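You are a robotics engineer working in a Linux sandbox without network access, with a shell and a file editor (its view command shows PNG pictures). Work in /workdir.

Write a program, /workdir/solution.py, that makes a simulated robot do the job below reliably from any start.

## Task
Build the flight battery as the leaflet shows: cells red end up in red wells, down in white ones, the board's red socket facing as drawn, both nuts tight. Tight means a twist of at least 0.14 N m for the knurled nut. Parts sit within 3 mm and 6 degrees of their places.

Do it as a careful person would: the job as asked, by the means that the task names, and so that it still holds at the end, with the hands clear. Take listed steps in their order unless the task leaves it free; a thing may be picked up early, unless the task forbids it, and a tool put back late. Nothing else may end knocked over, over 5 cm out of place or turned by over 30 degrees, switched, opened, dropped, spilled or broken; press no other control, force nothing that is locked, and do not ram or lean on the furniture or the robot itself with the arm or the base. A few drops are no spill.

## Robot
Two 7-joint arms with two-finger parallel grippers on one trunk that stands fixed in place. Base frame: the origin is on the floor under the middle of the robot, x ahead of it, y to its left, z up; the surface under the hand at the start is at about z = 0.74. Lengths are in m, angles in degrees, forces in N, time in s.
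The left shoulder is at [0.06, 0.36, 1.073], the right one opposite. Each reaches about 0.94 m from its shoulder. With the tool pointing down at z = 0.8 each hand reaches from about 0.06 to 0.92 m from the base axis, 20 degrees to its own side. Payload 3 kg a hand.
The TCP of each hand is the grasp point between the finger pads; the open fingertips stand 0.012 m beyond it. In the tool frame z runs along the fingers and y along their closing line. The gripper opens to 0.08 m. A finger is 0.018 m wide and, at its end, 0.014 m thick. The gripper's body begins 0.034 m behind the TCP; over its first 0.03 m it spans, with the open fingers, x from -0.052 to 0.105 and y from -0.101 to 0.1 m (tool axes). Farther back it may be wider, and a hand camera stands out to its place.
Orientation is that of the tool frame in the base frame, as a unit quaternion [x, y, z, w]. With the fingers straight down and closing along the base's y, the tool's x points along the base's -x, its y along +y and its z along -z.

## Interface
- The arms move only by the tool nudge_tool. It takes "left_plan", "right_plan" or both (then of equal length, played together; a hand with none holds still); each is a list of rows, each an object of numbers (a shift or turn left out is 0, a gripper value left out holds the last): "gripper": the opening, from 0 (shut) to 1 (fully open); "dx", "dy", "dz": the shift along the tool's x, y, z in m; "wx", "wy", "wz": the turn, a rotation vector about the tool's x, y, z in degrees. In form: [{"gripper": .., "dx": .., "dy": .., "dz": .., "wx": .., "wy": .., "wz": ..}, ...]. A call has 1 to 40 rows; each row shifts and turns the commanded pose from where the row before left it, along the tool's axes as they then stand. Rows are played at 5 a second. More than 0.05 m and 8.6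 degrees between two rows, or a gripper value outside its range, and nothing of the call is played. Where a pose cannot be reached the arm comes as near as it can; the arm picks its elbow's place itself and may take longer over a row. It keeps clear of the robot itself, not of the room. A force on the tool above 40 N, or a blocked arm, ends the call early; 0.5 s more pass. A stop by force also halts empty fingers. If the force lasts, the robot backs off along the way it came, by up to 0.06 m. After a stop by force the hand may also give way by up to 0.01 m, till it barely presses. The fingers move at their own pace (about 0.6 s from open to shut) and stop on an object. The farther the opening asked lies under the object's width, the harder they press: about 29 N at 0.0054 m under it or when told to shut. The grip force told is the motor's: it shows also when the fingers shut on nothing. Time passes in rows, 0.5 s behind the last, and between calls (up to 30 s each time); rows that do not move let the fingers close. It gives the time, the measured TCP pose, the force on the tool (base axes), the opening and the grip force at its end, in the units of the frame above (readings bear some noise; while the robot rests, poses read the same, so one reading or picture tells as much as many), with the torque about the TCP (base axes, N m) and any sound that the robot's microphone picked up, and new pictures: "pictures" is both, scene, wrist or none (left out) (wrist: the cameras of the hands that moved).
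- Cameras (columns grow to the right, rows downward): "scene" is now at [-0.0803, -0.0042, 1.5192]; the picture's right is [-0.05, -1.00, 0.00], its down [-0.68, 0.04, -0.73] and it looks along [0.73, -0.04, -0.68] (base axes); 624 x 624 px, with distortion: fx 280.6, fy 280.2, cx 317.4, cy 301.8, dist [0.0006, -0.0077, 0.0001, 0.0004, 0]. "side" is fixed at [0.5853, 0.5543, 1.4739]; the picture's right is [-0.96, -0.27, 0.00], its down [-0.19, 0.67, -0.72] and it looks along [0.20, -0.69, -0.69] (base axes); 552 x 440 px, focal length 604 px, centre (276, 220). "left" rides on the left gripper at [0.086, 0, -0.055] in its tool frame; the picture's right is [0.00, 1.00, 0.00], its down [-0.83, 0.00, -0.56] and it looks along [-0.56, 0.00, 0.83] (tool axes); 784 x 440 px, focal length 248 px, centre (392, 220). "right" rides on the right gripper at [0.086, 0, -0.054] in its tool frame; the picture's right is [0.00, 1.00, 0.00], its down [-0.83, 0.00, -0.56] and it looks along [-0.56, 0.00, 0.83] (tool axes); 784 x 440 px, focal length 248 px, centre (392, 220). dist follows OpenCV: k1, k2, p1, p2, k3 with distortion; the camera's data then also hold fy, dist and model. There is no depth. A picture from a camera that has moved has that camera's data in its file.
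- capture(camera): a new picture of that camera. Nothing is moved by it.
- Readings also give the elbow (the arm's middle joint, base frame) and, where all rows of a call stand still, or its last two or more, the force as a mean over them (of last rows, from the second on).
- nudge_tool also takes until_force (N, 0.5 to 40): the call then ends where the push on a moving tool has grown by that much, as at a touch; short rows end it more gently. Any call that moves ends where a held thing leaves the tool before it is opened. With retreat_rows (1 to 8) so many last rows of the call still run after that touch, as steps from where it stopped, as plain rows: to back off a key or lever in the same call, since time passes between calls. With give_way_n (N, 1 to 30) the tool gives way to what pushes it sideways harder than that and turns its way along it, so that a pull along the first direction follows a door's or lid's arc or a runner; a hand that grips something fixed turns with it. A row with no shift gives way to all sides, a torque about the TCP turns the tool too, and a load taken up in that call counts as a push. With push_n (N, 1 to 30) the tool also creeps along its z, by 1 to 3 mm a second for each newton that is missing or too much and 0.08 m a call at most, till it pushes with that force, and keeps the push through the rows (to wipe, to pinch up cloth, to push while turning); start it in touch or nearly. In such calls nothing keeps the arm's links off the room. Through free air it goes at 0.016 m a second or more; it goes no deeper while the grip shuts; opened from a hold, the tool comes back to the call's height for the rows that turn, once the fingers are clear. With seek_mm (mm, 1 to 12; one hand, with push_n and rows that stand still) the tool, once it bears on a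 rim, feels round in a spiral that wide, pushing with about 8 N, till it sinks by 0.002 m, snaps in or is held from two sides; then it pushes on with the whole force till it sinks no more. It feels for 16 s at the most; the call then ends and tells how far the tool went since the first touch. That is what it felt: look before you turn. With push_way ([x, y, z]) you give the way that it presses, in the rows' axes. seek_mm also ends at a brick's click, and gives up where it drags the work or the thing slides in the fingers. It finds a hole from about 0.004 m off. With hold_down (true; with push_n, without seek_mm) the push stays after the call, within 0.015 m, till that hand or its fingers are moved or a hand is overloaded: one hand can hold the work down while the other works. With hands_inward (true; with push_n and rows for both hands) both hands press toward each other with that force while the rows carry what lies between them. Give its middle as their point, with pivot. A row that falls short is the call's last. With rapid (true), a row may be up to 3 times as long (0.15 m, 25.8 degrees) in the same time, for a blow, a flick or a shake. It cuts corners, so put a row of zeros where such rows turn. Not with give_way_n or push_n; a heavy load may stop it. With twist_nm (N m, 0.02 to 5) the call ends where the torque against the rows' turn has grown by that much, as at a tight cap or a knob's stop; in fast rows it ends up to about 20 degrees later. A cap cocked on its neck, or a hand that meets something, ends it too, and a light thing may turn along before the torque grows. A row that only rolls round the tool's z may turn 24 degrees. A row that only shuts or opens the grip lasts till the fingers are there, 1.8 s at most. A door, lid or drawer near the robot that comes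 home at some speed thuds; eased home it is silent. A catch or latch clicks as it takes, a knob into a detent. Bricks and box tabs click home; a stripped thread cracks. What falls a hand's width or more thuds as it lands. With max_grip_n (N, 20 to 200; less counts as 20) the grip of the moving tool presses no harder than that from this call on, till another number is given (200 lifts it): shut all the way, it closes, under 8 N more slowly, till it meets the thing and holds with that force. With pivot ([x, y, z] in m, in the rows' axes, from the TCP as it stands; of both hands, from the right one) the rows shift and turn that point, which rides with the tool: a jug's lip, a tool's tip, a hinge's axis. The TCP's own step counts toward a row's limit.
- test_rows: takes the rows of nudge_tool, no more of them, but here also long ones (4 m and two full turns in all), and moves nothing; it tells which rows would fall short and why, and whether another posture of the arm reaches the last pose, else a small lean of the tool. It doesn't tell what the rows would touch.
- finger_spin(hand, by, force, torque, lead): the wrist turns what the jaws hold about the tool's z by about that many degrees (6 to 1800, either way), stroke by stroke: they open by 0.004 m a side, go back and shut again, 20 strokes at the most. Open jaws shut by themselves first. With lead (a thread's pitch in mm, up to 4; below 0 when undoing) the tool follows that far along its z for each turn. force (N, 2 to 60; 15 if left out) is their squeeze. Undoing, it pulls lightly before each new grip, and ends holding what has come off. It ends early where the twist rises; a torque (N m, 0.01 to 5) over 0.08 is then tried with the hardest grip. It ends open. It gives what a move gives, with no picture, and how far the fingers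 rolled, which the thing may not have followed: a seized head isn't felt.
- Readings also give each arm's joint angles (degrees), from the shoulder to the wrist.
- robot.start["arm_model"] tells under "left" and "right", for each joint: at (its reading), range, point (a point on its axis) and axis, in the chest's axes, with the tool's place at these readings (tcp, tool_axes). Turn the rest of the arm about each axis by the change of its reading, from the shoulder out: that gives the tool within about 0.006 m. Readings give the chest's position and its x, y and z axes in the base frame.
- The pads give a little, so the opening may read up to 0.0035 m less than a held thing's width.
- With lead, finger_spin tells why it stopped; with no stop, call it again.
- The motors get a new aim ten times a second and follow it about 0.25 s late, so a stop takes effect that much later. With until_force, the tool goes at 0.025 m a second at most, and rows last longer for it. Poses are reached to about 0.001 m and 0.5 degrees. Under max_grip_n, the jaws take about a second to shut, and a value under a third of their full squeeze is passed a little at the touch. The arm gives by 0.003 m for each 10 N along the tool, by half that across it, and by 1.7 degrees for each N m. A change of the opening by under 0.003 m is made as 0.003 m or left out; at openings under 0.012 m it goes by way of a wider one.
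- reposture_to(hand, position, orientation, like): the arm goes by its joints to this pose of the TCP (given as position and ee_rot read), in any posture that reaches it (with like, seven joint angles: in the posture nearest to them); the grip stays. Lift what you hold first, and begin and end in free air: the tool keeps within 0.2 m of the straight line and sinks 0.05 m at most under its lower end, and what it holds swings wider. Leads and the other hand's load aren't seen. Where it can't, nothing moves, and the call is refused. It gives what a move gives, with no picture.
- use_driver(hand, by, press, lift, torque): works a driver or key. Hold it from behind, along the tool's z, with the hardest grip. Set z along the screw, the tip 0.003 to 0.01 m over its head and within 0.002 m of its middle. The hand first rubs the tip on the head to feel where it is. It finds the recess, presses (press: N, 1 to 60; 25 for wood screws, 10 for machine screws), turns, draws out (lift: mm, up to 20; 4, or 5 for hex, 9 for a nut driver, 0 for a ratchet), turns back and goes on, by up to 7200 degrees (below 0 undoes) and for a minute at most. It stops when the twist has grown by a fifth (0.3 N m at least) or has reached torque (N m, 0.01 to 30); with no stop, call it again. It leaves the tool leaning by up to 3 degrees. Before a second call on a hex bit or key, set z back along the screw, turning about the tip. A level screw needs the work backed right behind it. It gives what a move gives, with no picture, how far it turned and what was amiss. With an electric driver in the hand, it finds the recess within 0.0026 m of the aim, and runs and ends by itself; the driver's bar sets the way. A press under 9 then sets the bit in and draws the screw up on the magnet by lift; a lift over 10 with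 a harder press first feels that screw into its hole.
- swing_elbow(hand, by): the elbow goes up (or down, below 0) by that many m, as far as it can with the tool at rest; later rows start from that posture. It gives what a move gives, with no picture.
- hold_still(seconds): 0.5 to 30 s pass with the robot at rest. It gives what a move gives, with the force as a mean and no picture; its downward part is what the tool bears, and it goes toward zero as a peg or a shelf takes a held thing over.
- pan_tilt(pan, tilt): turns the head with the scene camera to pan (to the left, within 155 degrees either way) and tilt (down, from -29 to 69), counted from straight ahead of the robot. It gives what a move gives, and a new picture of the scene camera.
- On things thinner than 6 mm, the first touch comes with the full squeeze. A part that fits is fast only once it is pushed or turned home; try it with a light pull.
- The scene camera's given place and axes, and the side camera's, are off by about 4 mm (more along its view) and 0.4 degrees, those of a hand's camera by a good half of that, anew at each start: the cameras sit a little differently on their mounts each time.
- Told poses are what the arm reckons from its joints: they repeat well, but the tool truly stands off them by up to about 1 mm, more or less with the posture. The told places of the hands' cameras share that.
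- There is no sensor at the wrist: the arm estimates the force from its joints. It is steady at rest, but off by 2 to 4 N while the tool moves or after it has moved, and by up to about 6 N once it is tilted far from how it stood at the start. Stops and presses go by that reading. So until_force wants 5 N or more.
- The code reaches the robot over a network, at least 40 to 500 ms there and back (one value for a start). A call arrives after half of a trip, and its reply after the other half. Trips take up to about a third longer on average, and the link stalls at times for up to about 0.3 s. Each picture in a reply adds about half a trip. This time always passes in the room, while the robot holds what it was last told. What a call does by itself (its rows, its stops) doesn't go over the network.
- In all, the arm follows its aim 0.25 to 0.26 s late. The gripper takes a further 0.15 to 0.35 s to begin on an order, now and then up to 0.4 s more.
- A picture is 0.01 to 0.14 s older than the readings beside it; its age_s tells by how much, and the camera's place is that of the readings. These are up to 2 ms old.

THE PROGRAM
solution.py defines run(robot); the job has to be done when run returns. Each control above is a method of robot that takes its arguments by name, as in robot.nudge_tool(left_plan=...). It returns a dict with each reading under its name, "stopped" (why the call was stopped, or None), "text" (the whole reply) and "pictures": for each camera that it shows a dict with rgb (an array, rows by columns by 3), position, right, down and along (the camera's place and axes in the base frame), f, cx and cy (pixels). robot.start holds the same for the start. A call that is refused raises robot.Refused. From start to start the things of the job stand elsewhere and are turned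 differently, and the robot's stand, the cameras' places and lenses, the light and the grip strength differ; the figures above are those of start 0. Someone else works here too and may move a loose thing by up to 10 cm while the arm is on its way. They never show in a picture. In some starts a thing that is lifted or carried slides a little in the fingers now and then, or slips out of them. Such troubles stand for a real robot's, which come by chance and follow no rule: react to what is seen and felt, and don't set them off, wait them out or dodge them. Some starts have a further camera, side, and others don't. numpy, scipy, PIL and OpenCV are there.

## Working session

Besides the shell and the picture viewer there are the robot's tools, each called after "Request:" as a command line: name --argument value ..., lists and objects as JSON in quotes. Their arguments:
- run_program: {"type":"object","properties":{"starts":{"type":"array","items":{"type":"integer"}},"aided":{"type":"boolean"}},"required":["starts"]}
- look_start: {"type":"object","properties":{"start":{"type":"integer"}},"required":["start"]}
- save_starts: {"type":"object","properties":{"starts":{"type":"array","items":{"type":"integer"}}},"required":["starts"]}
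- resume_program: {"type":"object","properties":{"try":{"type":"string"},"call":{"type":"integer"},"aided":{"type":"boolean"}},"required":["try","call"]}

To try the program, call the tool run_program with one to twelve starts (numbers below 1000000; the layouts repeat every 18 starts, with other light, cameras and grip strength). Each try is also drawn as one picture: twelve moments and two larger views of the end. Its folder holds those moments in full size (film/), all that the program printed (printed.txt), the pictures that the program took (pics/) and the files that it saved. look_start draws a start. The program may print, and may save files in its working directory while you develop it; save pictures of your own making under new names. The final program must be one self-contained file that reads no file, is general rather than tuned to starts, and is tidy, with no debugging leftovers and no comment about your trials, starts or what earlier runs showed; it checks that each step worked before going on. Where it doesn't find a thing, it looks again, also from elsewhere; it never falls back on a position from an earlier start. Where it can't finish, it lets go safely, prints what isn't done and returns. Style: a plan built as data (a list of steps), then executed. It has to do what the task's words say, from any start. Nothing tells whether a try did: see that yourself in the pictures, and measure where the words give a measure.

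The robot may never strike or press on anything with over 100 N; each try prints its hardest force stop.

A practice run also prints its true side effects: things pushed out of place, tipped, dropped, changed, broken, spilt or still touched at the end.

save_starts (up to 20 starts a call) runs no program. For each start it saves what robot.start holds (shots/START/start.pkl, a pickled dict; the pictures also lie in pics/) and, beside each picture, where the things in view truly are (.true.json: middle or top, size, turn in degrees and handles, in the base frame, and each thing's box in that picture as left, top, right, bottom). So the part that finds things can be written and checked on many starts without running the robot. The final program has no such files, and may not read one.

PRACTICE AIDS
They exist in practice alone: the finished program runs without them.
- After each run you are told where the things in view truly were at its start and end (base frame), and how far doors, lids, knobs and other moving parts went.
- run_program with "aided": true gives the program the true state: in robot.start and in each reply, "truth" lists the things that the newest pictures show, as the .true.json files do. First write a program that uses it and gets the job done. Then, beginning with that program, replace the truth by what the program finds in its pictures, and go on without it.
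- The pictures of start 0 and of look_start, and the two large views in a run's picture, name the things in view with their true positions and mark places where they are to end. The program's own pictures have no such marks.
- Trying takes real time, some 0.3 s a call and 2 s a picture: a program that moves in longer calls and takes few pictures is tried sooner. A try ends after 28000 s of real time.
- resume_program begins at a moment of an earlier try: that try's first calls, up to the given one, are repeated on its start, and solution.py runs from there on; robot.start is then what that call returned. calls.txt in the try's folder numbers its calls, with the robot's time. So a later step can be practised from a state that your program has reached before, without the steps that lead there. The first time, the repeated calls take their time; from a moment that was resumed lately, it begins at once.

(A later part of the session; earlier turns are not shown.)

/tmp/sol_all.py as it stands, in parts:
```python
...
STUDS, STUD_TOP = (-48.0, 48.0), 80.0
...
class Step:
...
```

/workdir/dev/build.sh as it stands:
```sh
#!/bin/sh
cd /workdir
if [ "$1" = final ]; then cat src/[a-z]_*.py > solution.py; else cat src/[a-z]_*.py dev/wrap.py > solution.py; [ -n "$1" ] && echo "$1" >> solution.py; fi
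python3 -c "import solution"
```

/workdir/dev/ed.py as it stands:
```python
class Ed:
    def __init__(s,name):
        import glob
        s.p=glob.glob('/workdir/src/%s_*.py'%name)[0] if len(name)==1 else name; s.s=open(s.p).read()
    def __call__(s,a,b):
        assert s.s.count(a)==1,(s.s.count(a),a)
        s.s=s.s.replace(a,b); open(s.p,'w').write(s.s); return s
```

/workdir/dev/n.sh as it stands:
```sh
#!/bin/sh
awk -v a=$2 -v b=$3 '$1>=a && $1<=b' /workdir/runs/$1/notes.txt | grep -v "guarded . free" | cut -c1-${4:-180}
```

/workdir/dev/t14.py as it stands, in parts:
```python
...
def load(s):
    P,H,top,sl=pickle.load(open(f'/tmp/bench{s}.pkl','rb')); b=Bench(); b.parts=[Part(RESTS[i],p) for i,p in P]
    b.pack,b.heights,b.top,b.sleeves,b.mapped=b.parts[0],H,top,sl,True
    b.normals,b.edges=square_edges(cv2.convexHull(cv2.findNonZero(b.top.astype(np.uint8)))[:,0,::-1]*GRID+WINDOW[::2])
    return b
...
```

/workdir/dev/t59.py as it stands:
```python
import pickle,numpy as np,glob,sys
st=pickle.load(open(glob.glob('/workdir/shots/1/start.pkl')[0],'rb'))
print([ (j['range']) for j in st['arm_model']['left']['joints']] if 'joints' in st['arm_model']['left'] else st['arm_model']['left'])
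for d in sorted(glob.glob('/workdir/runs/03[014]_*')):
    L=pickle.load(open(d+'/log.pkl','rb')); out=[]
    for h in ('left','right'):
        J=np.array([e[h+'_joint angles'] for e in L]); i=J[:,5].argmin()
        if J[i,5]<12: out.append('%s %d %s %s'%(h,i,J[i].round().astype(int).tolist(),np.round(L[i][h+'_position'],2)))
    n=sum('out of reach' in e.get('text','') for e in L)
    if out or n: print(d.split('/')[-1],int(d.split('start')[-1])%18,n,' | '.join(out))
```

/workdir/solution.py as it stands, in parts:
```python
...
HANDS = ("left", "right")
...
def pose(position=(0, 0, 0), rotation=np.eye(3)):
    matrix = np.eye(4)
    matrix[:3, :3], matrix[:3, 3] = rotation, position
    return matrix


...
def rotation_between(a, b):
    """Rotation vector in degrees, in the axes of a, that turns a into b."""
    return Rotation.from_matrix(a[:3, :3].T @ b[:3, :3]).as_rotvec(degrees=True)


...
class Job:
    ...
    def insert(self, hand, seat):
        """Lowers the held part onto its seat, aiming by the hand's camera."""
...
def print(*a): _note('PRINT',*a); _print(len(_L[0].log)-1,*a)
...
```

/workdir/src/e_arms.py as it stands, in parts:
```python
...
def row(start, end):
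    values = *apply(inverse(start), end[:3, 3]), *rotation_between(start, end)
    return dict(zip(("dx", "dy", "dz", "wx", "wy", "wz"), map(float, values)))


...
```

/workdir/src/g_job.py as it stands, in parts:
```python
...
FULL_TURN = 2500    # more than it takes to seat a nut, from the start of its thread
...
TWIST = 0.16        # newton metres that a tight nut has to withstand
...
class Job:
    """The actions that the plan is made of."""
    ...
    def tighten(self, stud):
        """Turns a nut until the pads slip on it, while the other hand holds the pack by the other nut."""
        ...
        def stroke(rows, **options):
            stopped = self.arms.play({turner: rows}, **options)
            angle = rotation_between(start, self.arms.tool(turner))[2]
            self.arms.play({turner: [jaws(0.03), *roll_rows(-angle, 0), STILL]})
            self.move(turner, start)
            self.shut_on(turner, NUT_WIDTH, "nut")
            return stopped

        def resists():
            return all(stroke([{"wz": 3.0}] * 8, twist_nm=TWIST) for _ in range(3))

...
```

Request:
run_program --starts '[119,120,121,122,123,124,125,126,127,128,129,130]' --aided true

```text
start 119: the program ran to its end; ended at 793 s after 356 calls; force stops 0; side effects: none; picture: runs/036_start119/film.png
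truly, at the start (base frame, m): 
truly, at the end (base frame, m): pack base middle [0.641, 0.156, 0.78], turned -98.0 degrees; flight cell middle [0.627, 0.183, 0.777], turned -143.0 degrees; flight cell middle [0.623, 0.159, 0.777], turned -79.0 degrees; flight cell middle [0.62, 0.135, 0.777], turned 46.0 degrees; flight cell middle [0.658, 0.154, 0.777], turned -22.0 degrees; flight cell middle [0.661, 0.177, 0.777], turned 71.0 degrees; flight cell middle [0.654, 0.13, 0.777], turned -66.0 degrees; cell spacer middle [0.64, 0.156, 0.805], turned -98.0 degrees; contact board middle [0.64, 0.156, 0.82], turned -98.0 degrees; knurled nut middle [0.648, 0.204, 0.82], turned 101.0 degrees; knurled nut middle [0.634, 0.109, 0.82], turned -71.0 degrees; timer cover middle [0.725, -0.5, 0.78], turned -90.0 degrees; receiver middle [0.72, -0.325, 0.767], turned -90.0 degrees; card holder middle [0.72, -0.325, 0.747], turned -90.0 degrees; lap timer leaflet middle [1.014, -0.5, 0.873], turned -90.0 degrees
356 The flight battery is built.

start 120: the program ran to its end; ended at 791 s after 356 calls; force stops 0; side effects: none; picture: runs/036_start120/film.png
truly, at the start (base frame, m): pack base middle [0.603, -0.043, 0.78], turned -93.0 degrees; flight cell middle [0.663, 0.146, 0.776], turned -66.0 degrees; flight cell middle [0.679, 0.107, 0.776], turned -16.0 degrees; flight cell middle [0.701, 0.163, 0.776], turned 34.0 degrees; flight cell middle [0.718, 0.124, 0.776], turned 84.0 degrees; flight cell middle [0.739, 0.18, 0.776], turned 134.0 degrees; flight cell middle [0.756, 0.141, 0.776], turned -176.0 degrees; cell spacer middle [0.842, -0.338, 0.746], turned -89.0 degrees; contact board middle [0.782, -0.087, 0.748], turned -81.0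 degrees; knurled nut middle [0.589, -0.287, 0.746], turned -150.0 degrees; knurled nut middle [0.674, -0.291, 0.746], turned 126.0 degrees; cell holder middle [0.709, 0.144, 0.748], turned -66.0 degrees; receiver middle [0.72, -0.525, 0.767], turned -90.0 degrees; card holder middle [0.72, -0.525, 0.747], turned -90.0 degrees
truly, at the end (base frame, m): pack base middle [0.629, -0.015, 0.78], turned -83.0 degrees; flight cell middle [0.614, -0.041, 0.777], turned -46.0 degrees; flight cell middle [0.643, 0.011, 0.777], turned -83.0 degrees; flight cell middle [0.646, -0.013, 0.777], turned -32.0 degrees; flight cell middle [0.649, -0.037, 0.777], turned -48.0 degrees; flight cell middle [0.611, -0.018, 0.777], turned 110.0 degrees; flight cell middle [0.608, 0.006, 0.777], turned 115.0 degrees; cell spacer middle [0.628, -0.015, 0.806], turned -83.0 degrees; contact board middle [0.628, -0.016, 0.82], turned -83.0 degrees; knurled nut middle [0.623, 0.032, 0.82], turned 114.0 degrees; knurled nut middle [0.634, -0.063, 0.82], turned -70.0 degrees; receiver middle [0.72, -0.525, 0.767], turned -90.0 degrees; card holder middle [0.72, -0.525, 0.747], turned -90.0 degrees; timer cover middle [0.725, -0.7, 0.78], turned -90.0 degrees
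356 The flight battery is built.

start 121: the program ran to its end; ended at 773 s after 358 calls; force stops 0; side effects: none; picture: runs/036_start121/film.png
truly, at the start (base frame, m): 
truly, at the end (base frame, m): pack base middle [0.719, -0.092, 0.78], turned 87.0 degrees; flight cell middle [0.736, -0.117, 0.777], turned -144.0 degrees; flight cell middle [0.737, -0.093, 0.777], turned 12.0 degrees; flight cell middle [0.738, -0.069, 0.777], turned 48.0 degrees; flight cell middle [0.702, -0.091, 0.777], turned 8.0 degrees; flight cell middle [0.701, -0.115, 0.777], turned 87.0 degrees; flight cell middle [0.703, -0.067, 0.777], turned -143.0 degrees; cell spacer middle [0.719, -0.092, 0.805], turned -93.0 degrees; contact board middle [0.719, -0.092, 0.82], turned 87.0 degrees; knurled nut middle [0.722, -0.044, 0.82], turned -149.0 degrees; knurled nut middle [0.717, -0.14, 0.82], turned -64.0 degrees; receiver middle [0.72, -0.475, 0.767], turned -90.0 degrees; card holder middle [0.72, -0.475, 0.747], turned -90.0 degrees; timer cover middle [0.725, -0.65, 0.78], turned -90.0 degrees; cell holder middle [0.726, 0.205, 0.748], turned -80.0 degrees
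358 The flight battery is built.

start 122: the program ran to its end; ended at 729 s after 358 calls; force stops 0; side effects: none; picture: runs/036_start122/film.png
truly, at the start (base frame, m): 
truly, at the end (base frame, m): pack base middle [0.641, -0.009, 0.78], turned -110.0 degrees; flight cell middle [0.634, 0.019, 0.777], turned -163.0 degrees; flight cell middle [0.666, 0.007, 0.777], turned -124.0 degrees; flight cell middle [0.658, -0.015, 0.777], turned -152.0 degrees; flight cell middle [0.649, -0.038, 0.777], turned -11.0 degrees; flight cell middle [0.625, -0.003, 0.777], turned 23.0 degrees; flight cell middle [0.617, -0.026, 0.777], turned -1.0 degrees; cell spacer middle [0.641, -0.009, 0.805], turned -111.0 degrees; contact board middle [0.642, -0.009, 0.82], turned -111.0 degrees; knurled nut middle [0.658, 0.036, 0.82], turned 106.0 degrees; knurled nut middle [0.625, -0.054, 0.82], turned 155.0 degrees; receiver middle [0.72, -0.525, 0.767], turned -90.0 degrees; card holder middle [0.72, -0.525, 0.747], turned -90.0 degrees; timer cover middle [0.725, -0.7, 0.78], turned -90.0 degrees
358 The flight battery is built.

start 123: the program ran to its end; ended at 825 s after 358 calls; force stops 0; side effects: none; picture: runs/036_start123/film.png
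truly, at the start (base frame, m): 
truly, at the end (base frame, m): pack base middle [0.628, 0.072, 0.78], turned 93.0 degrees; flight cell middle [0.609, 0.095, 0.777], turned 129.0 degrees; flight cell middle [0.645, 0.073, 0.777], turned -73.0 degrees; flight cell middle [0.61, 0.071, 0.777], turned -37.0 degrees; flight cell middle [0.647, 0.049, 0.777], turned 13.0 degrees; flight cell middle [0.611, 0.047, 0.777], turned 78.0 degrees; flight cell middle [0.644, 0.097, 0.777], turned 126.0 degrees; cell spacer middle [0.628, 0.071, 0.806], turned 93.0 degrees; contact board middle [0.628, 0.071, 0.82], turned 93.0 degrees; knurled nut middle [0.625, 0.12, 0.82], turned 75.0 degrees; knurled nut middle [0.63, 0.024, 0.819], turned 142.0 degrees; receiver middle [0.72, -0.425, 0.767], turned -90.0 degrees; timer cover middle [0.725, -0.6, 0.78], turned -90.0 degrees; card holder middle [0.72, -0.425, 0.747], turned -90.0 degrees; cell holder middle [0.739, 0.214, 0.748], turned -97.0 degrees
358 The flight battery is built.

start 124: the program ran to its end; ended at 769 s after 380 calls; force stops 0; side effects: none; picture: runs/036_start124/film.png
truly, at the start (base frame, m): pack base middle [0.601, -0.149, 0.78], turned -82.0 degrees; flight cell middle [0.591, 0.095, 0.776], turned -15.0 degrees; flight cell middle [0.632, 0.084, 0.776], turned 35.0 degrees; flight cell middle [0.602, 0.135, 0.776], turned 85.0 degrees; flight cell middle [0.642, 0.125, 0.776], turned 135.0 degrees; flight cell middle [0.612, 0.176, 0.776], turned -175.0 degrees; flight cell middle [0.653, 0.165, 0.776], turned -125.0 degrees; cell spacer middle [0.903, -0.156, 0.746], turned -63.0 degrees; contact board middle [0.665, -0.035, 0.748], turned 120.0 degrees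; knurled nut middle [0.759, -0.258, 0.746], turned -71.0 degrees; knurled nut middle [0.75, -0.208, 0.746], turned -42.0 degrees; cell holder middle [0.622, 0.13, 0.748], turned -15.0 degrees
truly, at the end (base frame, m): pack base middle [0.541, -0.044, 0.78], turned -90.0 degrees; flight cell middle [0.558, -0.068, 0.777], turned 26.0 degrees; flight cell middle [0.558, -0.02, 0.777], turned -10.0 degrees; flight cell middle [0.523, -0.02, 0.777], turned 56.0 degrees; flight cell middle [0.523, -0.068, 0.777], turned 121.0 degrees; flight cell middle [0.523, -0.044, 0.777], turned 154.0 degrees; flight cell middle [0.558, -0.044, 0.777], turned -169.0 degrees; cell spacer middle [0.54, -0.044, 0.805], turned -90.0 degrees; contact board middle [0.54, -0.044, 0.82], turned -90.0 degrees; knurled nut middle [0.541, -0.092, 0.82], turned -36.0 degrees; knurled nut middle [0.541, 0.004, 0.82], turned -144.0 degrees; cell holder middle [0.621, 0.13, 0.748], turned -15.0 degrees
380 The flight battery is built.

start 125: the program ran to its end; ended at 969 s after 463 calls; force stops 0; side effects: none; picture: runs/036_start125/film.png
truly, at the start (base frame, m): pack base middle [0.81, 0.132, 0.78], turned -87.0 degrees; flight cell middle [0.612, 0.29, 0.772], turned -128.0 degrees; flight cell middle [0.759, 0.314, 0.776], turned -45.0 degrees; flight cell middle [0.804, 0.353, 0.776], turned 5.0 degrees; flight cell middle [0.801, 0.311, 0.776], turned 55.0 degrees; flight cell middle [0.846, 0.349, 0.776], turned 105.0 degrees; flight cell middle [0.842, 0.307, 0.776], turned 155.0 degrees; cell spacer middle [0.639, 0.172, 0.746], turned -104.0 degrees; contact board middle [0.653, -0.016, 0.748], turned -90.0 degrees; knurled nut middle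 [0.681, -0.175, 0.746], turned -77.0 degrees; knurled nut middle [0.653, -0.216, 0.746], turned -175.0 degrees; receiver middle [0.72, -0.325, 0.767], turned -90.0 degrees
truly, at the end (base frame, m): pack base middle [0.741, 0.014, 0.78], turned -107.0 degrees; flight cell middle [0.732, 0.042, 0.777], turned 171.0 degrees; flight cell middle [0.725, 0.02, 0.777], turned -107.0 degrees; flight cell middle [0.717, -0.004, 0.777], turned 35.0 degrees; flight cell middle [0.758, 0.009, 0.777], turned -23.0 degrees; flight cell middle [0.765, 0.032, 0.777], turned 58.0 degrees; flight cell middle [0.751, -0.014, 0.777], turned -163.0 degrees; cell spacer middle [0.741, 0.014, 0.805], turned -107.0 degrees; contact board middle [0.741, 0.014, 0.82], turned -107.0 degrees; knurled nut middle [0.727, -0.032, 0.82], turned -51.0 degrees; knurled nut middle [0.756, 0.06, 0.82], turned -51.0 degrees; timer cover middle [0.725, -0.5, 0.78], turned -90.0 degrees; receiver middle [0.72, -0.325, 0.767], turned -90.0 degrees; card holder middle [0.72, -0.325, 0.747], turned -90.0 degrees; cell holder middle [0.802, 0.332, 0.748], turned -95.0 degrees; lap timer leaflet middle [1.014, -0.5, 0.873], turned -90.0 degrees
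86 cell red end down in the well at (24, 17.5): the right hand can't put the cell in as it holds it
116 spacer: the fingers met something on their way to the spacer
356 tighten nut 2: the fingers missed the nut
463 The flight battery is built.

start 126: the program ran to its end; ended at 840 s after 406 calls; force stops 0; side effects: none; picture: runs/036_start126/film.png
truly, at the start (base frame, m): 
truly, at the end (base frame, m): pack base middle [0.628, 0.207, 0.78], turned 88.0 degrees; flight cell middle [0.611, 0.232, 0.777], turned -79.0 degrees; flight cell middle [0.61, 0.184, 0.777], turned -34.0 degrees; flight cell middle [0.611, 0.208, 0.777], turned -44.0 degrees; flight cell middle [0.646, 0.231, 0.777], turned 21.0 degrees; flight cell middle [0.646, 0.207, 0.777], turned 102.0 degrees; flight cell middle [0.645, 0.183, 0.777], turned -148.0 degrees; cell spacer middle [0.629, 0.207, 0.805], turned -92.0 degrees; contact board middle [0.629, 0.207, 0.82], turned 88.0 degrees; knurled nut middle [0.627, 0.159, 0.82], turned 153.0 degrees; knurled nut middle [0.63, 0.255, 0.82], turned -118.0 degrees; receiver middle [0.72, -0.425, 0.767], turned -90.0 degrees; timer cover middle [0.725, -0.6, 0.78], turned -90.0 degrees; card holder middle [0.72, -0.425, 0.747], turned -90.0 degrees
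22 cell red end up in the well at (-24, -17.5): the cell slipped out of the left hand
97 cell red end down in the well at (24, 17.5): the cell slipped out of the left hand
406 The flight battery is built.

start 127: the program ran to its end; ended at 1007 s after 542 calls; force stops 0; side effects: none; picture: runs/036_start127/film.png
truly, at the start (base frame, m): pack base middle [0.584, -0.148, 0.78], turned -87.0 degrees; flight cell middle [0.592, 0.131, 0.772], turned -107.0 degrees; flight cell middle [0.727, 0.078, 0.776], turned -35.0 degrees; flight cell middle [0.765, 0.123, 0.776], turned 15.0 degrees; flight cell middle [0.769, 0.081, 0.776], turned 65.0 degrees; flight cell middle [0.807, 0.127, 0.776], turned 115.0 degrees; flight cell middle [0.81, 0.085, 0.776], turned 165.0 degrees; cell spacer middle [0.817, -0.363, 0.746], turned -118.0 degrees; contact board middle [0.754, -0.176, 0.748], turned -100.0 degrees; knurled nut middle [0.673, -0.404, 0.746], turned -98.0 degrees; knurled nut middle [0.651, -0.14, 0.746], turned -93.0 degrees; cell holder middle [0.767, 0.102, 0.748], turned -85.0 degrees; receiver middle [0.72, -0.525, 0.767], turned -90.0 degrees; card holder middle [0.72, -0.525, 0.747], turned -90.0 degrees
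truly, at the end (base frame, m): pack base middle [0.618, 0.002, 0.78], turned -94.0 degrees; flight cell middle [0.603, 0.028, 0.777], turned -126.0 degrees; flight cell middle [0.601, 0.004, 0.777], turned -55.0 degrees; flight cell middle [0.636, 0.001, 0.777], turned -50.0 degrees; flight cell middle [0.599, -0.02, 0.777], turned 15.0 degrees; flight cell middle [0.637, 0.025, 0.777], turned 80.0 degrees; flight cell middle [0.634, -0.023, 0.777], turned -100.0 degrees; cell spacer middle [0.618, 0.003, 0.806], turned -94.0 degrees; contact board middle [0.619, 0.003, 0.82], turned -94.0 degrees; knurled nut middle [0.615, -0.045, 0.82], turned -38.0 degrees; knurled nut middle [0.622, 0.05, 0.82], turned 139.0 degrees; receiver middle [0.72, -0.525, 0.767], turned -90.0 degrees; card holder middle [0.72, -0.525, 0.747], turned -90.0 degrees; timer cover middle [0.725, -0.7, 0.78], turned -90.0 degrees
542 The flight battery is built.

start 128: the program ran to its end; ended at 786 s after 382 calls; force stops 0; side effects: none; picture: runs/036_start128/film.png
truly, at the start (base frame, m): pack base middle [0.631, -0.038, 0.78], turned 138.0 degrees; flight cell middle [0.752, 0.134, 0.776], turned -69.0 degrees; flight cell middle [0.767, 0.095, 0.776], turned -19.0 degrees; flight cell middle [0.791, 0.15, 0.776], turned 31.0 degrees; flight cell middle [0.806, 0.11, 0.776], turned 81.0 degrees; flight cell middle [0.83, 0.165, 0.776], turned 131.0 degrees; flight cell middle [0.846, 0.126, 0.776], turned -179.0 degrees; cell spacer middle [0.797, -0.016, 0.746], turned -96.0 degrees; contact board middle [0.737, -0.311, 0.748], turned 10.0 degrees; knurled nut middle [0.631, -0.238, 0.746], turned -96.0 degrees; knurled nut middle [0.579, -0.236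, 0.746], turned -33.0 degrees; cell holder middle [0.799, 0.13, 0.748], turned -69.0 degrees
truly, at the end (base frame, m): pack base middle [0.636, -0.003, 0.78], turned 90.0 degrees; flight cell middle [0.653, -0.027, 0.777], turned -127.0 degrees; flight cell middle [0.653, -0.003, 0.777], turned -49.0 degrees; flight cell middle [0.653, 0.021, 0.777], turned -30.0 degrees; flight cell middle [0.618, -0.003, 0.777], turned 11.0 degrees; flight cell middle [0.618, -0.027, 0.777], turned 87.0 degrees; flight cell middle [0.618, 0.021, 0.777], turned -91.0 degrees; cell spacer middle [0.635, -0.003, 0.805], turned -90.0 degrees; contact board middle [0.635, -0.003, 0.82], turned 90.0 degrees; knurled nut middle [0.636, 0.045, 0.82], turned -36.0 degrees; knurled nut middle [0.635, -0.051, 0.82], turned -138.0 degrees; receiver middle [0.72, -0.525, 0.767], turned -90.0 degrees; card holder middle [0.72, -0.525, 0.747], turned -90.0 degrees; timer cover middle [0.725, -0.7, 0.78], turned -90.0 degrees
120 screw nut 1 on: the nut slipped out of the right hand
382 The flight battery is built.

start 129: the program ran to its end; ended at 892 s after 367 calls; force stops 0; side effects: none; picture: runs/036_start129/film.png
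truly, at the start (base frame, m): pack base middle [0.787, -0.146, 0.78], turned 11.0 degrees; flight cell middle [0.559, 0.038, 0.772], turned 50.0 degrees; flight cell middle [0.744, 0.13, 0.776], turned -53.0 degrees; flight cell middle [0.795, 0.161, 0.776], turned -3.0 degrees; flight cell middle [0.785, 0.121, 0.776], turned 47.0 degrees; flight cell middle [0.835, 0.152, 0.776], turned 97.0 degrees; flight cell middle [0.826, 0.111, 0.776], turned 147.0 degrees; cell spacer middle [0.813, -0.314, 0.746], turned 125.0 degrees; contact board middle [0.734, 0.022, 0.748], turned -169.0 degrees; knurled nut middle [0.617, -0.196, 0.746], turned -105.0 degrees; knurled nut middle [0.66, -0.261, 0.746], turned 164.0 degrees; cell holder middle [0.79, 0.141, 0.748], turned -103.0 degrees
truly, at the end (base frame, m): pack base middle [0.707, -0.124, 0.78], turned 103.0 degrees; flight cell middle [0.729, -0.143, 0.777], turned 65.0 degrees; flight cell middle [0.724, -0.119, 0.777], turned -69.0 degrees; flight cell middle [0.719, -0.096, 0.777], turned -21.0 degrees; flight cell middle [0.69, -0.127, 0.777], turned 16.0 degrees; flight cell middle [0.696, -0.151, 0.777], turned 93.0 degrees; flight cell middle [0.685, -0.104, 0.777], turned -54.0 degrees; cell spacer middle [0.707, -0.123, 0.805], turned 103.0 degrees; contact board middle [0.707, -0.124, 0.82], turned 103.0 degrees; knurled nut middle [0.718, -0.17, 0.82], turned 157.0 degrees; knurled nut middle [0.696, -0.077, 0.82], turned -163.0 degrees; receiver middle [0.72, -0.525, 0.767], turned -90.0 degrees; card holder middle [0.72, -0.525, 0.747], turned -90.0 degrees; timer cover middle [0.725, -0.7, 0.78], turned -90.0 degrees
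367 The flight battery is built.

start 130: the program ran to its end; ended at 886 s after 379 calls; force stops 0; side effects: none; picture: runs/036_start130/film.png
truly, at the start (base frame, m): pack base middle [0.644, 0.171, 0.78], turned 28.0 degrees; flight cell middle [0.667, 0.014, 0.776], turned -107.0 degrees; flight cell middle [0.655, -0.027, 0.776], turned -57.0 degrees; flight cell middle [0.707, 0.001, 0.776], turned -7.0 degrees; flight cell middle [0.695, -0.039, 0.776], turned 43.0 degrees; flight cell middle [0.747, -0.011, 0.776], turned 93.0 degrees; flight cell middle [0.735, -0.051, 0.776], turned 143.0 degrees; cell spacer middle [0.725, -0.193, 0.746], turned -104.0 degrees; contact board middle [0.681, -0.38, 0.748], turned 21.0 degrees; knurled nut middle [0.627, -0.192, 0.746], turned -16.0 degrees; knurled nut middle [0.619, -0.288, 0.746], turned -63.0 degrees; receiver middle [0.72, -0.525, 0.767], turned -90.0 degrees; card holder middle [0.72, -0.525, 0.747], turned -90.0 degrees; cell holder middle [0.701, -0.019, 0.748], turned -107.0 degrees
truly, at the end (base frame, m): pack base middle [0.614, 0.132, 0.78], turned 95.0 degrees; flight cell middle [0.629, 0.157, 0.777], turned -119.0 degrees; flight cell middle [0.632, 0.133, 0.777], turned -68.0 degrees; flight cell middle [0.634, 0.11, 0.777], turned 59.0 degrees; flight cell middle [0.597, 0.131, 0.777], turned 16.0 degrees; flight cell middle [0.599, 0.107, 0.777], turned 112.0 degrees; flight cell middle [0.595, 0.154, 0.777], turned -158.0 degrees; cell spacer middle [0.614, 0.132, 0.806], turned -85.0 degrees; contact board middle [0.614, 0.132, 0.82], turned 95.0 degrees; knurled nut middle [0.618, 0.084, 0.82], turned -106.0 degrees; knurled nut middle [0.61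, 0.18, 0.82], turned 1.0 degrees; receiver middle [0.72, -0.525, 0.767], turned -90.0 degrees; card holder middle [0.72, -0.525, 0.747], turned -90.0 degrees; timer cover middle [0.725, -0.7, 0.78], turned -90.0 degrees
102 spacer: the fingers missed the spacer
379 The flight battery is built.
```

```bash
cd /workdir/dev; python3 t35.py 036; sed -i "s/03\[014\]_/'+sys.argv[1]+'_/; /^print(\[ (j/d" t59.py; python3 t59.py 036; ./n.sh 036_start125 108 122;  ./n.sh 036_start130 96 112
```

```text
start119 l long 1888/1890 total 2317 65. 65. 64. 63. 63. 63. 37. 5. 2. 1. 1.
start119 r long 1894/1890 total 2171 63. 63. 42. 37. 35. 24. 12. 1. 0. 0.
start120 l long 1893/1890 total 2291 65. 64. 64. 60. 64. 51. 24. 4. 1. 1. 0.
start120 r long 1885/1890 total 2055 52. 63. 37. 6. 3. 4. 2. 1. 1. 1.
start121 l long 1885/1890 total 2167 56. 65. 43. 41. 54. 22. 1. 0. 0. 0.
start121 r long 1893/1890 total 2344 63. 64. 64. 64. 63. 64. 33. 7. 3. 26. 0.
start122 l long 1879/1890 total 2322 64. 63. 65. 64. 64. 61. 40. 17. 3. 2. 0.
start122 r long 1877/1890 total 2175 64. 63. 48. 62. 43. 17. 1. 0. 0. 0.
start123 l long 1893/1890 total 2001 61. 21. 13. 4. 3. 2. 1. 1. 1. 1.
start123 r long 1895/1890 total 2388 65. 64. 64. 65. 64. 64. 56. 33. 14. 4. 0.
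start124 l long 1888/1890 total 2309 65. 64. 66. 65. 65. 52. 33. 6. 1. 2. 1. 1.
start124 r long 1896/1890 total 2157 64. 63. 52. 35. 34. 11. 1. 0. 1. 0.
start125 l long 1895/1890 total 2309 63. 64. 64. 63. 62. 59. 21. 9. 2. 2. 1. 1. 3. 0.
start125 r long 1896/1890 total 2169 64. 61. 55. 37. 34. 20. 0. 0. 1. 0. 1.
start126 l long 1889/1890 total 2157 65. 63. 53. 64. 24. -1. 1. 1. -1. -1.
start126 r long 1893/1890 total 2338 63. 64. 65. 64. 65. 54. 35. 23. 8. 4. 0.
start127 l long 1882/1890 total 2304 62. 66. 64. 65. 65. 58. 24. 3. 2. 2. 1. 2. 0. 1. 0. 0. 0. 0. 1. 1. 2. 0. 1. 0. 0. 0. 1. 1. 0.
start127 r long 1892/1890 total 2143 63. 46. 62. 44. 22. 11. 1. 1. 0. 1.
start128 l long 1884/1890 total 2164 60. 64. 47. 64. 37. 8. 0. 0. 0. 0.
start128 r long 1893/1890 total 2311 64. 64. 65. 65. 64. 57. 24. 5. 4. 4. 2. 0.
start129 l long 1889/1890 total 2167 50. 65. 44. 52. 54. 9. 2. 0. 1. 1.
start129 r long 1890/1890 total 2300 64. 64. 64. 65. 64. 47. 31. 8. 1. 1. 0. 1.
start130 l long 1894/1890 total 2151 64. 64. 45. 36. 29. 9. 4. 2. 0. 4.
start130 r long 1887/1890 total 2290 64. 64. 64. 64. 63. 59. 15. 4. 4. 2. 0.
036_start120 12 0 left 295 [-28, 55, 55, 118, 8, 9, -84] [0.62 0.03 0.83]
036_start121 13 0 left 19 [-4, 37, 16, 121, -3, 1, -20] [0.68 0.22 0.8 ]
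036_start122 14 0 right 350 [-18, 47, 51, 116, 68, 2, -124] [ 0.62 -0.05  0.83]
036_start124 16 0 right 106 [80, 34, -36, 135, 30, 1, 21] [ 0.52 -0.04  0.82]
036_start129 3 0 left 213 [-14, 71, 52, 93, -43, 9, -30] [ 0.69 -0.07  0.83]
 110   locate base q0.80 n354/1  [765.1  -0.5 740.3] y-90.4 t[0. 0.] moved [ 0.  -0.   0.3] ERR [ 0.1 -0.5] foot 0.3 yaw -90.0 tilt 0
 110   seated cell True q0.90 n70/2 [0.1 0.1 0.1]
 110 STEP spacer t 282.7 real 190
 113   locate spacer q0.79 n242/1  [639.3 171.4 740.1] y76.0 t[-0. -0.] moved [-1.1 -1.   0.1] ERR [ 0.3 -0.6] foot 0.1 yaw -104.0 tilt 0
 113  grasp left spacer 4 x 0.0 w 58 tips 2.5 yaw 180 pitch -8
 115    guarded l stop off [-0.6 -1.2  8.9] F [2.8, 0.9, 1.7]
 116 PRINT spacer: the fingers met something on their way to the spacer
  98   locate spacer q0.97 n298/1  [ 725.9 -194.1  740. ] y76.1 t[-0. -0.] moved [-1.3 -0.2 -0. ] ERR [ 0.9 -1.1] foot -0.0 yaw -104.0 tilt 0
  98  grasp right spacer 4 x 0.0 w 58 tips 2.5 yaw 0 pitch 0
 102 PRINT spacer: the fingers missed the spacer
 110  survey missing [] ba0(614 134 740 0.71) sp4(758 -280 740 0.91) bo5(681 -380 740 0.96) nu6(628 -192 740 1.00) nu6(620 -288 740 1.00)
 112   locate base q0.92 n83/17  [614.3 133.8 740. ] y90.0 t[0. 0.] moved [ 0.5 -0.4  0.1] ERR [-0.7 -0.2] foot 0.0 yaw 90.0 tilt 0
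 112   seated spacer False q0.00 n0/18 [0. 0. 0.]
```

```bash
cd /workdir/dev; grep -il "crack" ../runs/0[23]*/notes.txt; grep -h "text" ../runs/036*/notes.txt | sed -E 's/^ *[0-9]+ +//; s/[0-9.]+/N/g' | cut -c1-110 | sort | uniq -c | sort -rn | head; cat > t62.py <<'E'
import pickle,numpy as np,sys,glob
sys.path.insert(0,'/workdir')
from solution import pose,Rotation,HANDS,other,rotation_between,apply,inverse
for d in sorted(sum((glob.glob('/workdir/runs/%s*'%a) for a in sys.argv[1:]),[])):
  L=pickle.load(open(d+'/log.pkl','rb'))
  T=lambda e,h: pose(e[h+'_position'],Rotation.from_quat(e[h+'_ee_rot']).as_matrix())
  for h in HANDS:
    S=[];tests=''
    for i,e in enumerate(L):
        a=e['args']; p=a.get(h+'_plan')
        if p and len(p) in (3,8) and set(p[0])<= {'wz','dz'} and p[0].get('wz',0)>2 and len(a)<=3:
            ang=rotation_between(T(L[i-1],h),T(e,h))[2]
            if len(p)==3: S.append((e[h+'_wrist_torque'][2],ang,e[h+'_grasp_force']))
            else: tests+=' %.0f'%ang if e['stopped'] else ' -'
    S=np.array(S)
    if len(S): print(d.split('_')[-1],h[0],'N %.0f'%S[:,2].mean(),'free %.2f tight %.2f'%(S[:2,0].mean(),S[7:,0].mean()),'tests',tests[:90])
E
python3 t62.py 036 034
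```

```text
      1 text heard: thud
start108 l N 35 free 0.03 tight 0.30 tests  18 2 1
start108 r N 35 free 0.06 tight 0.39 tests  0 1 1
start109 l N 40 free 0.03 tight 0.31 tests  2 1 1
start109 r N 40 free 0.07 tight 0.24 tests  - 0 1 0
start110 l N 27 free 0.16 tight 0.10 tests  4 11 9
start110 r N 27 free -0.18 tight -0.07 tests  0 0 0
start111 l N 31 free -0.09 tight 0.04 tests  17 8 16
start111 r N 31 free 0.06 tight 0.03 tests  1 2 1
start112 l N 26 free 0.03 tight -0.06 tests  14 6 5
start112 r N 26 free 0.13 tight 0.05 tests  12 13 12
start113 l N 26 free 0.10 tight 0.10 tests  1 1 1
start113 r N 27 free 0.04 tight 0.14 tests  18 18 - 3 22 - 8 2 - 2 4 3
start114 l N 36 free 0.15 tight -0.04 tests  0 0 -0
start114 r N 36 free 0.15 tight 0.24 tests  2 6 4
start115 l N 34 free 0.14 tight 0.35 tests  1 1 1
start115 r N 33 free 0.15 tight 0.27 tests  2 2 18
start116 l N 32 free 0.20 tight 0.28 tests  19 21 1
start116 r N 32 free 0.17 tight 0.21 tests  1 0 1
start117 l N 36 free 0.05 tight 0.13 tests  1 2 1
start117 r N 36 free -0.04 tight 0.05 tests  13 18 14
start118 l N 30 free 0.06 tight 0.22 tests  1 1 2
start118 r N 30 free 0.20 tight 0.15 tests  1 1 2
start119 l N 33 free 0.08 tight 0.13 tests  0 0 1 4 0 1
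start119 r N 33 free -0.04 tight 0.24 tests  1 1 -0
start120 l N 26 free 0.10 tight 0.01 tests  2 1 1 0 0 0
start120 r N 26 free 0.05 tight -0.05 tests  2 2 7
start121 l N 40 free 0.26 tight 0.21 tests  0 0 0
start121 r N 40 free -0.01 tight 0.12 tests  1 1 1 0 1 1
start122 l N 40 free -0.05 tight 0.21 tests  17 2 1 3 14 18
start122 r N 40 free 0.32 tight 0.31 tests  3 5 4
start123 l N 30 free 0.07 tight -0.06 tests  1 0 0
start123 r N 30 free -0.09 tight -0.02 tests  8 5 5 1 1 1
start124 l N 38 free 0.21 tight -0.03 tests  1 1 0 - 2 0 1
start124 r N 38 free 0.01 tight -0.05 tests  1 2 1
start125 l N 36 free 0.00 tight 0.20 tests  1 1 1 - 1 - 1 - 0 0 1
start125 r N 36 free 0.09 tight 0.11 tests  7 12 12 7 5 7
start126 l N 43 free 0.10 tight 0.22 tests  6 5 5
start126 r N 43 free 0.11 tight 0.43 tests  0 1 1 1 1 1
start127 l N 27 free -0.05 tight -0.02 tests  - - - 2 1 8 - - - - 2 - 12 13 - - - 5 - 0 2 - 8 - - - 1 0 - - 2 2 1
start127 r N 27 free 0.05 tight 0.16 tests  2 1 20
start128 l N 38 free 0.08 tight 0.02 tests  1 0 0
start128 r N 38 free 0.00 tight 0.17 tests  - 2 1 1 0 1 0
start129 l N 31 free 0.07 tight -0.07 tests  4 4 1
start129 r N 31 free -0.15 tight -0.09 tests  1 1 1 - 1 0 1
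start130 l N 26 free 0.04 tight -0.04 tests  2 2 4
start130 r N 26 free 0.06 tight -0.11 tests  3 3 3 1 1 4
```

```bash
cd /workdir/dev; python3 - <<'E'
from ed import Ed
g=Ed('g')
g('''FULL_TURN = 2500    # more than it takes to seat a nut, from the start of its thread
''','''SEATING_TURN, FULL_TURN = 2200, 2400    # from the start of a nut's thread: to the board, and beyond tight
''')
g('''    def tighten(self, stud):
        """Turns a nut until the pads slip on it, while the other hand holds the pack by the other nut."""
''','''    def turn_nut(self, stud, least, tests):
        """Turns a nut at least so far, and on until it withstands so many tests of its tightness in a row.

        The other hand holds the pack by the other nut.
        """
''')
g('''        def resists():
            return all(stroke([{"wz": 3.0}] * 8, twist_nm=TWIST) for _ in range(3))

''','')
g('''            if self.turned[stud] >= FULL_TURN and resists():
''','''            if self.turned[stud] >= least and all(stroke([{"wz": 3.0}] * 8, twist_nm=TWIST) for _ in range(tests)):
''')
Ed('h')('''    *(Step(f"tighten nut {number}", Job.tighten, (stud,)) for number, stud in enumerate(STUDS, 1)),
''','''    Step("turn nut 1 down to the board", Job.turn_nut, (STUDS[0], SEATING_TURN, 0)),
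    Step("tighten nut 2", Job.turn_nut, (STUDS[1], FULL_TURN, 3)),
    Step("tighten nut 1", Job.turn_nut, (STUDS[0], FULL_TURN, 3)),
''')
E
grep STEP ../runs/036_start120/notes.txt | tail -5; grep STEP ../runs/036_start123/notes.txt | tail -5;  ./build.sh "PLAN[-1:-1]=[Step('again',Job.turn_nut,(48.0,0,3))]"
```

```text
 150 STEP screw nut 2 on t 399.5 real 286
 188 STEP tighten nut 1 t 510.2 real 367
 256 STEP tighten nut 2 t 620.6 real 520
 324 STEP again t 734.1 real 673
 356 STEP hands clear t 791.0 real 717
 152 STEP screw nut 2 on t 412.0 real 273
 190 STEP tighten nut 1 t 528.7 real 356
 258 STEP tighten nut 2 t 648.3 real 532
 326 STEP again t 763.4 real 680
 358 STEP hands clear t 824.8 real 746
```

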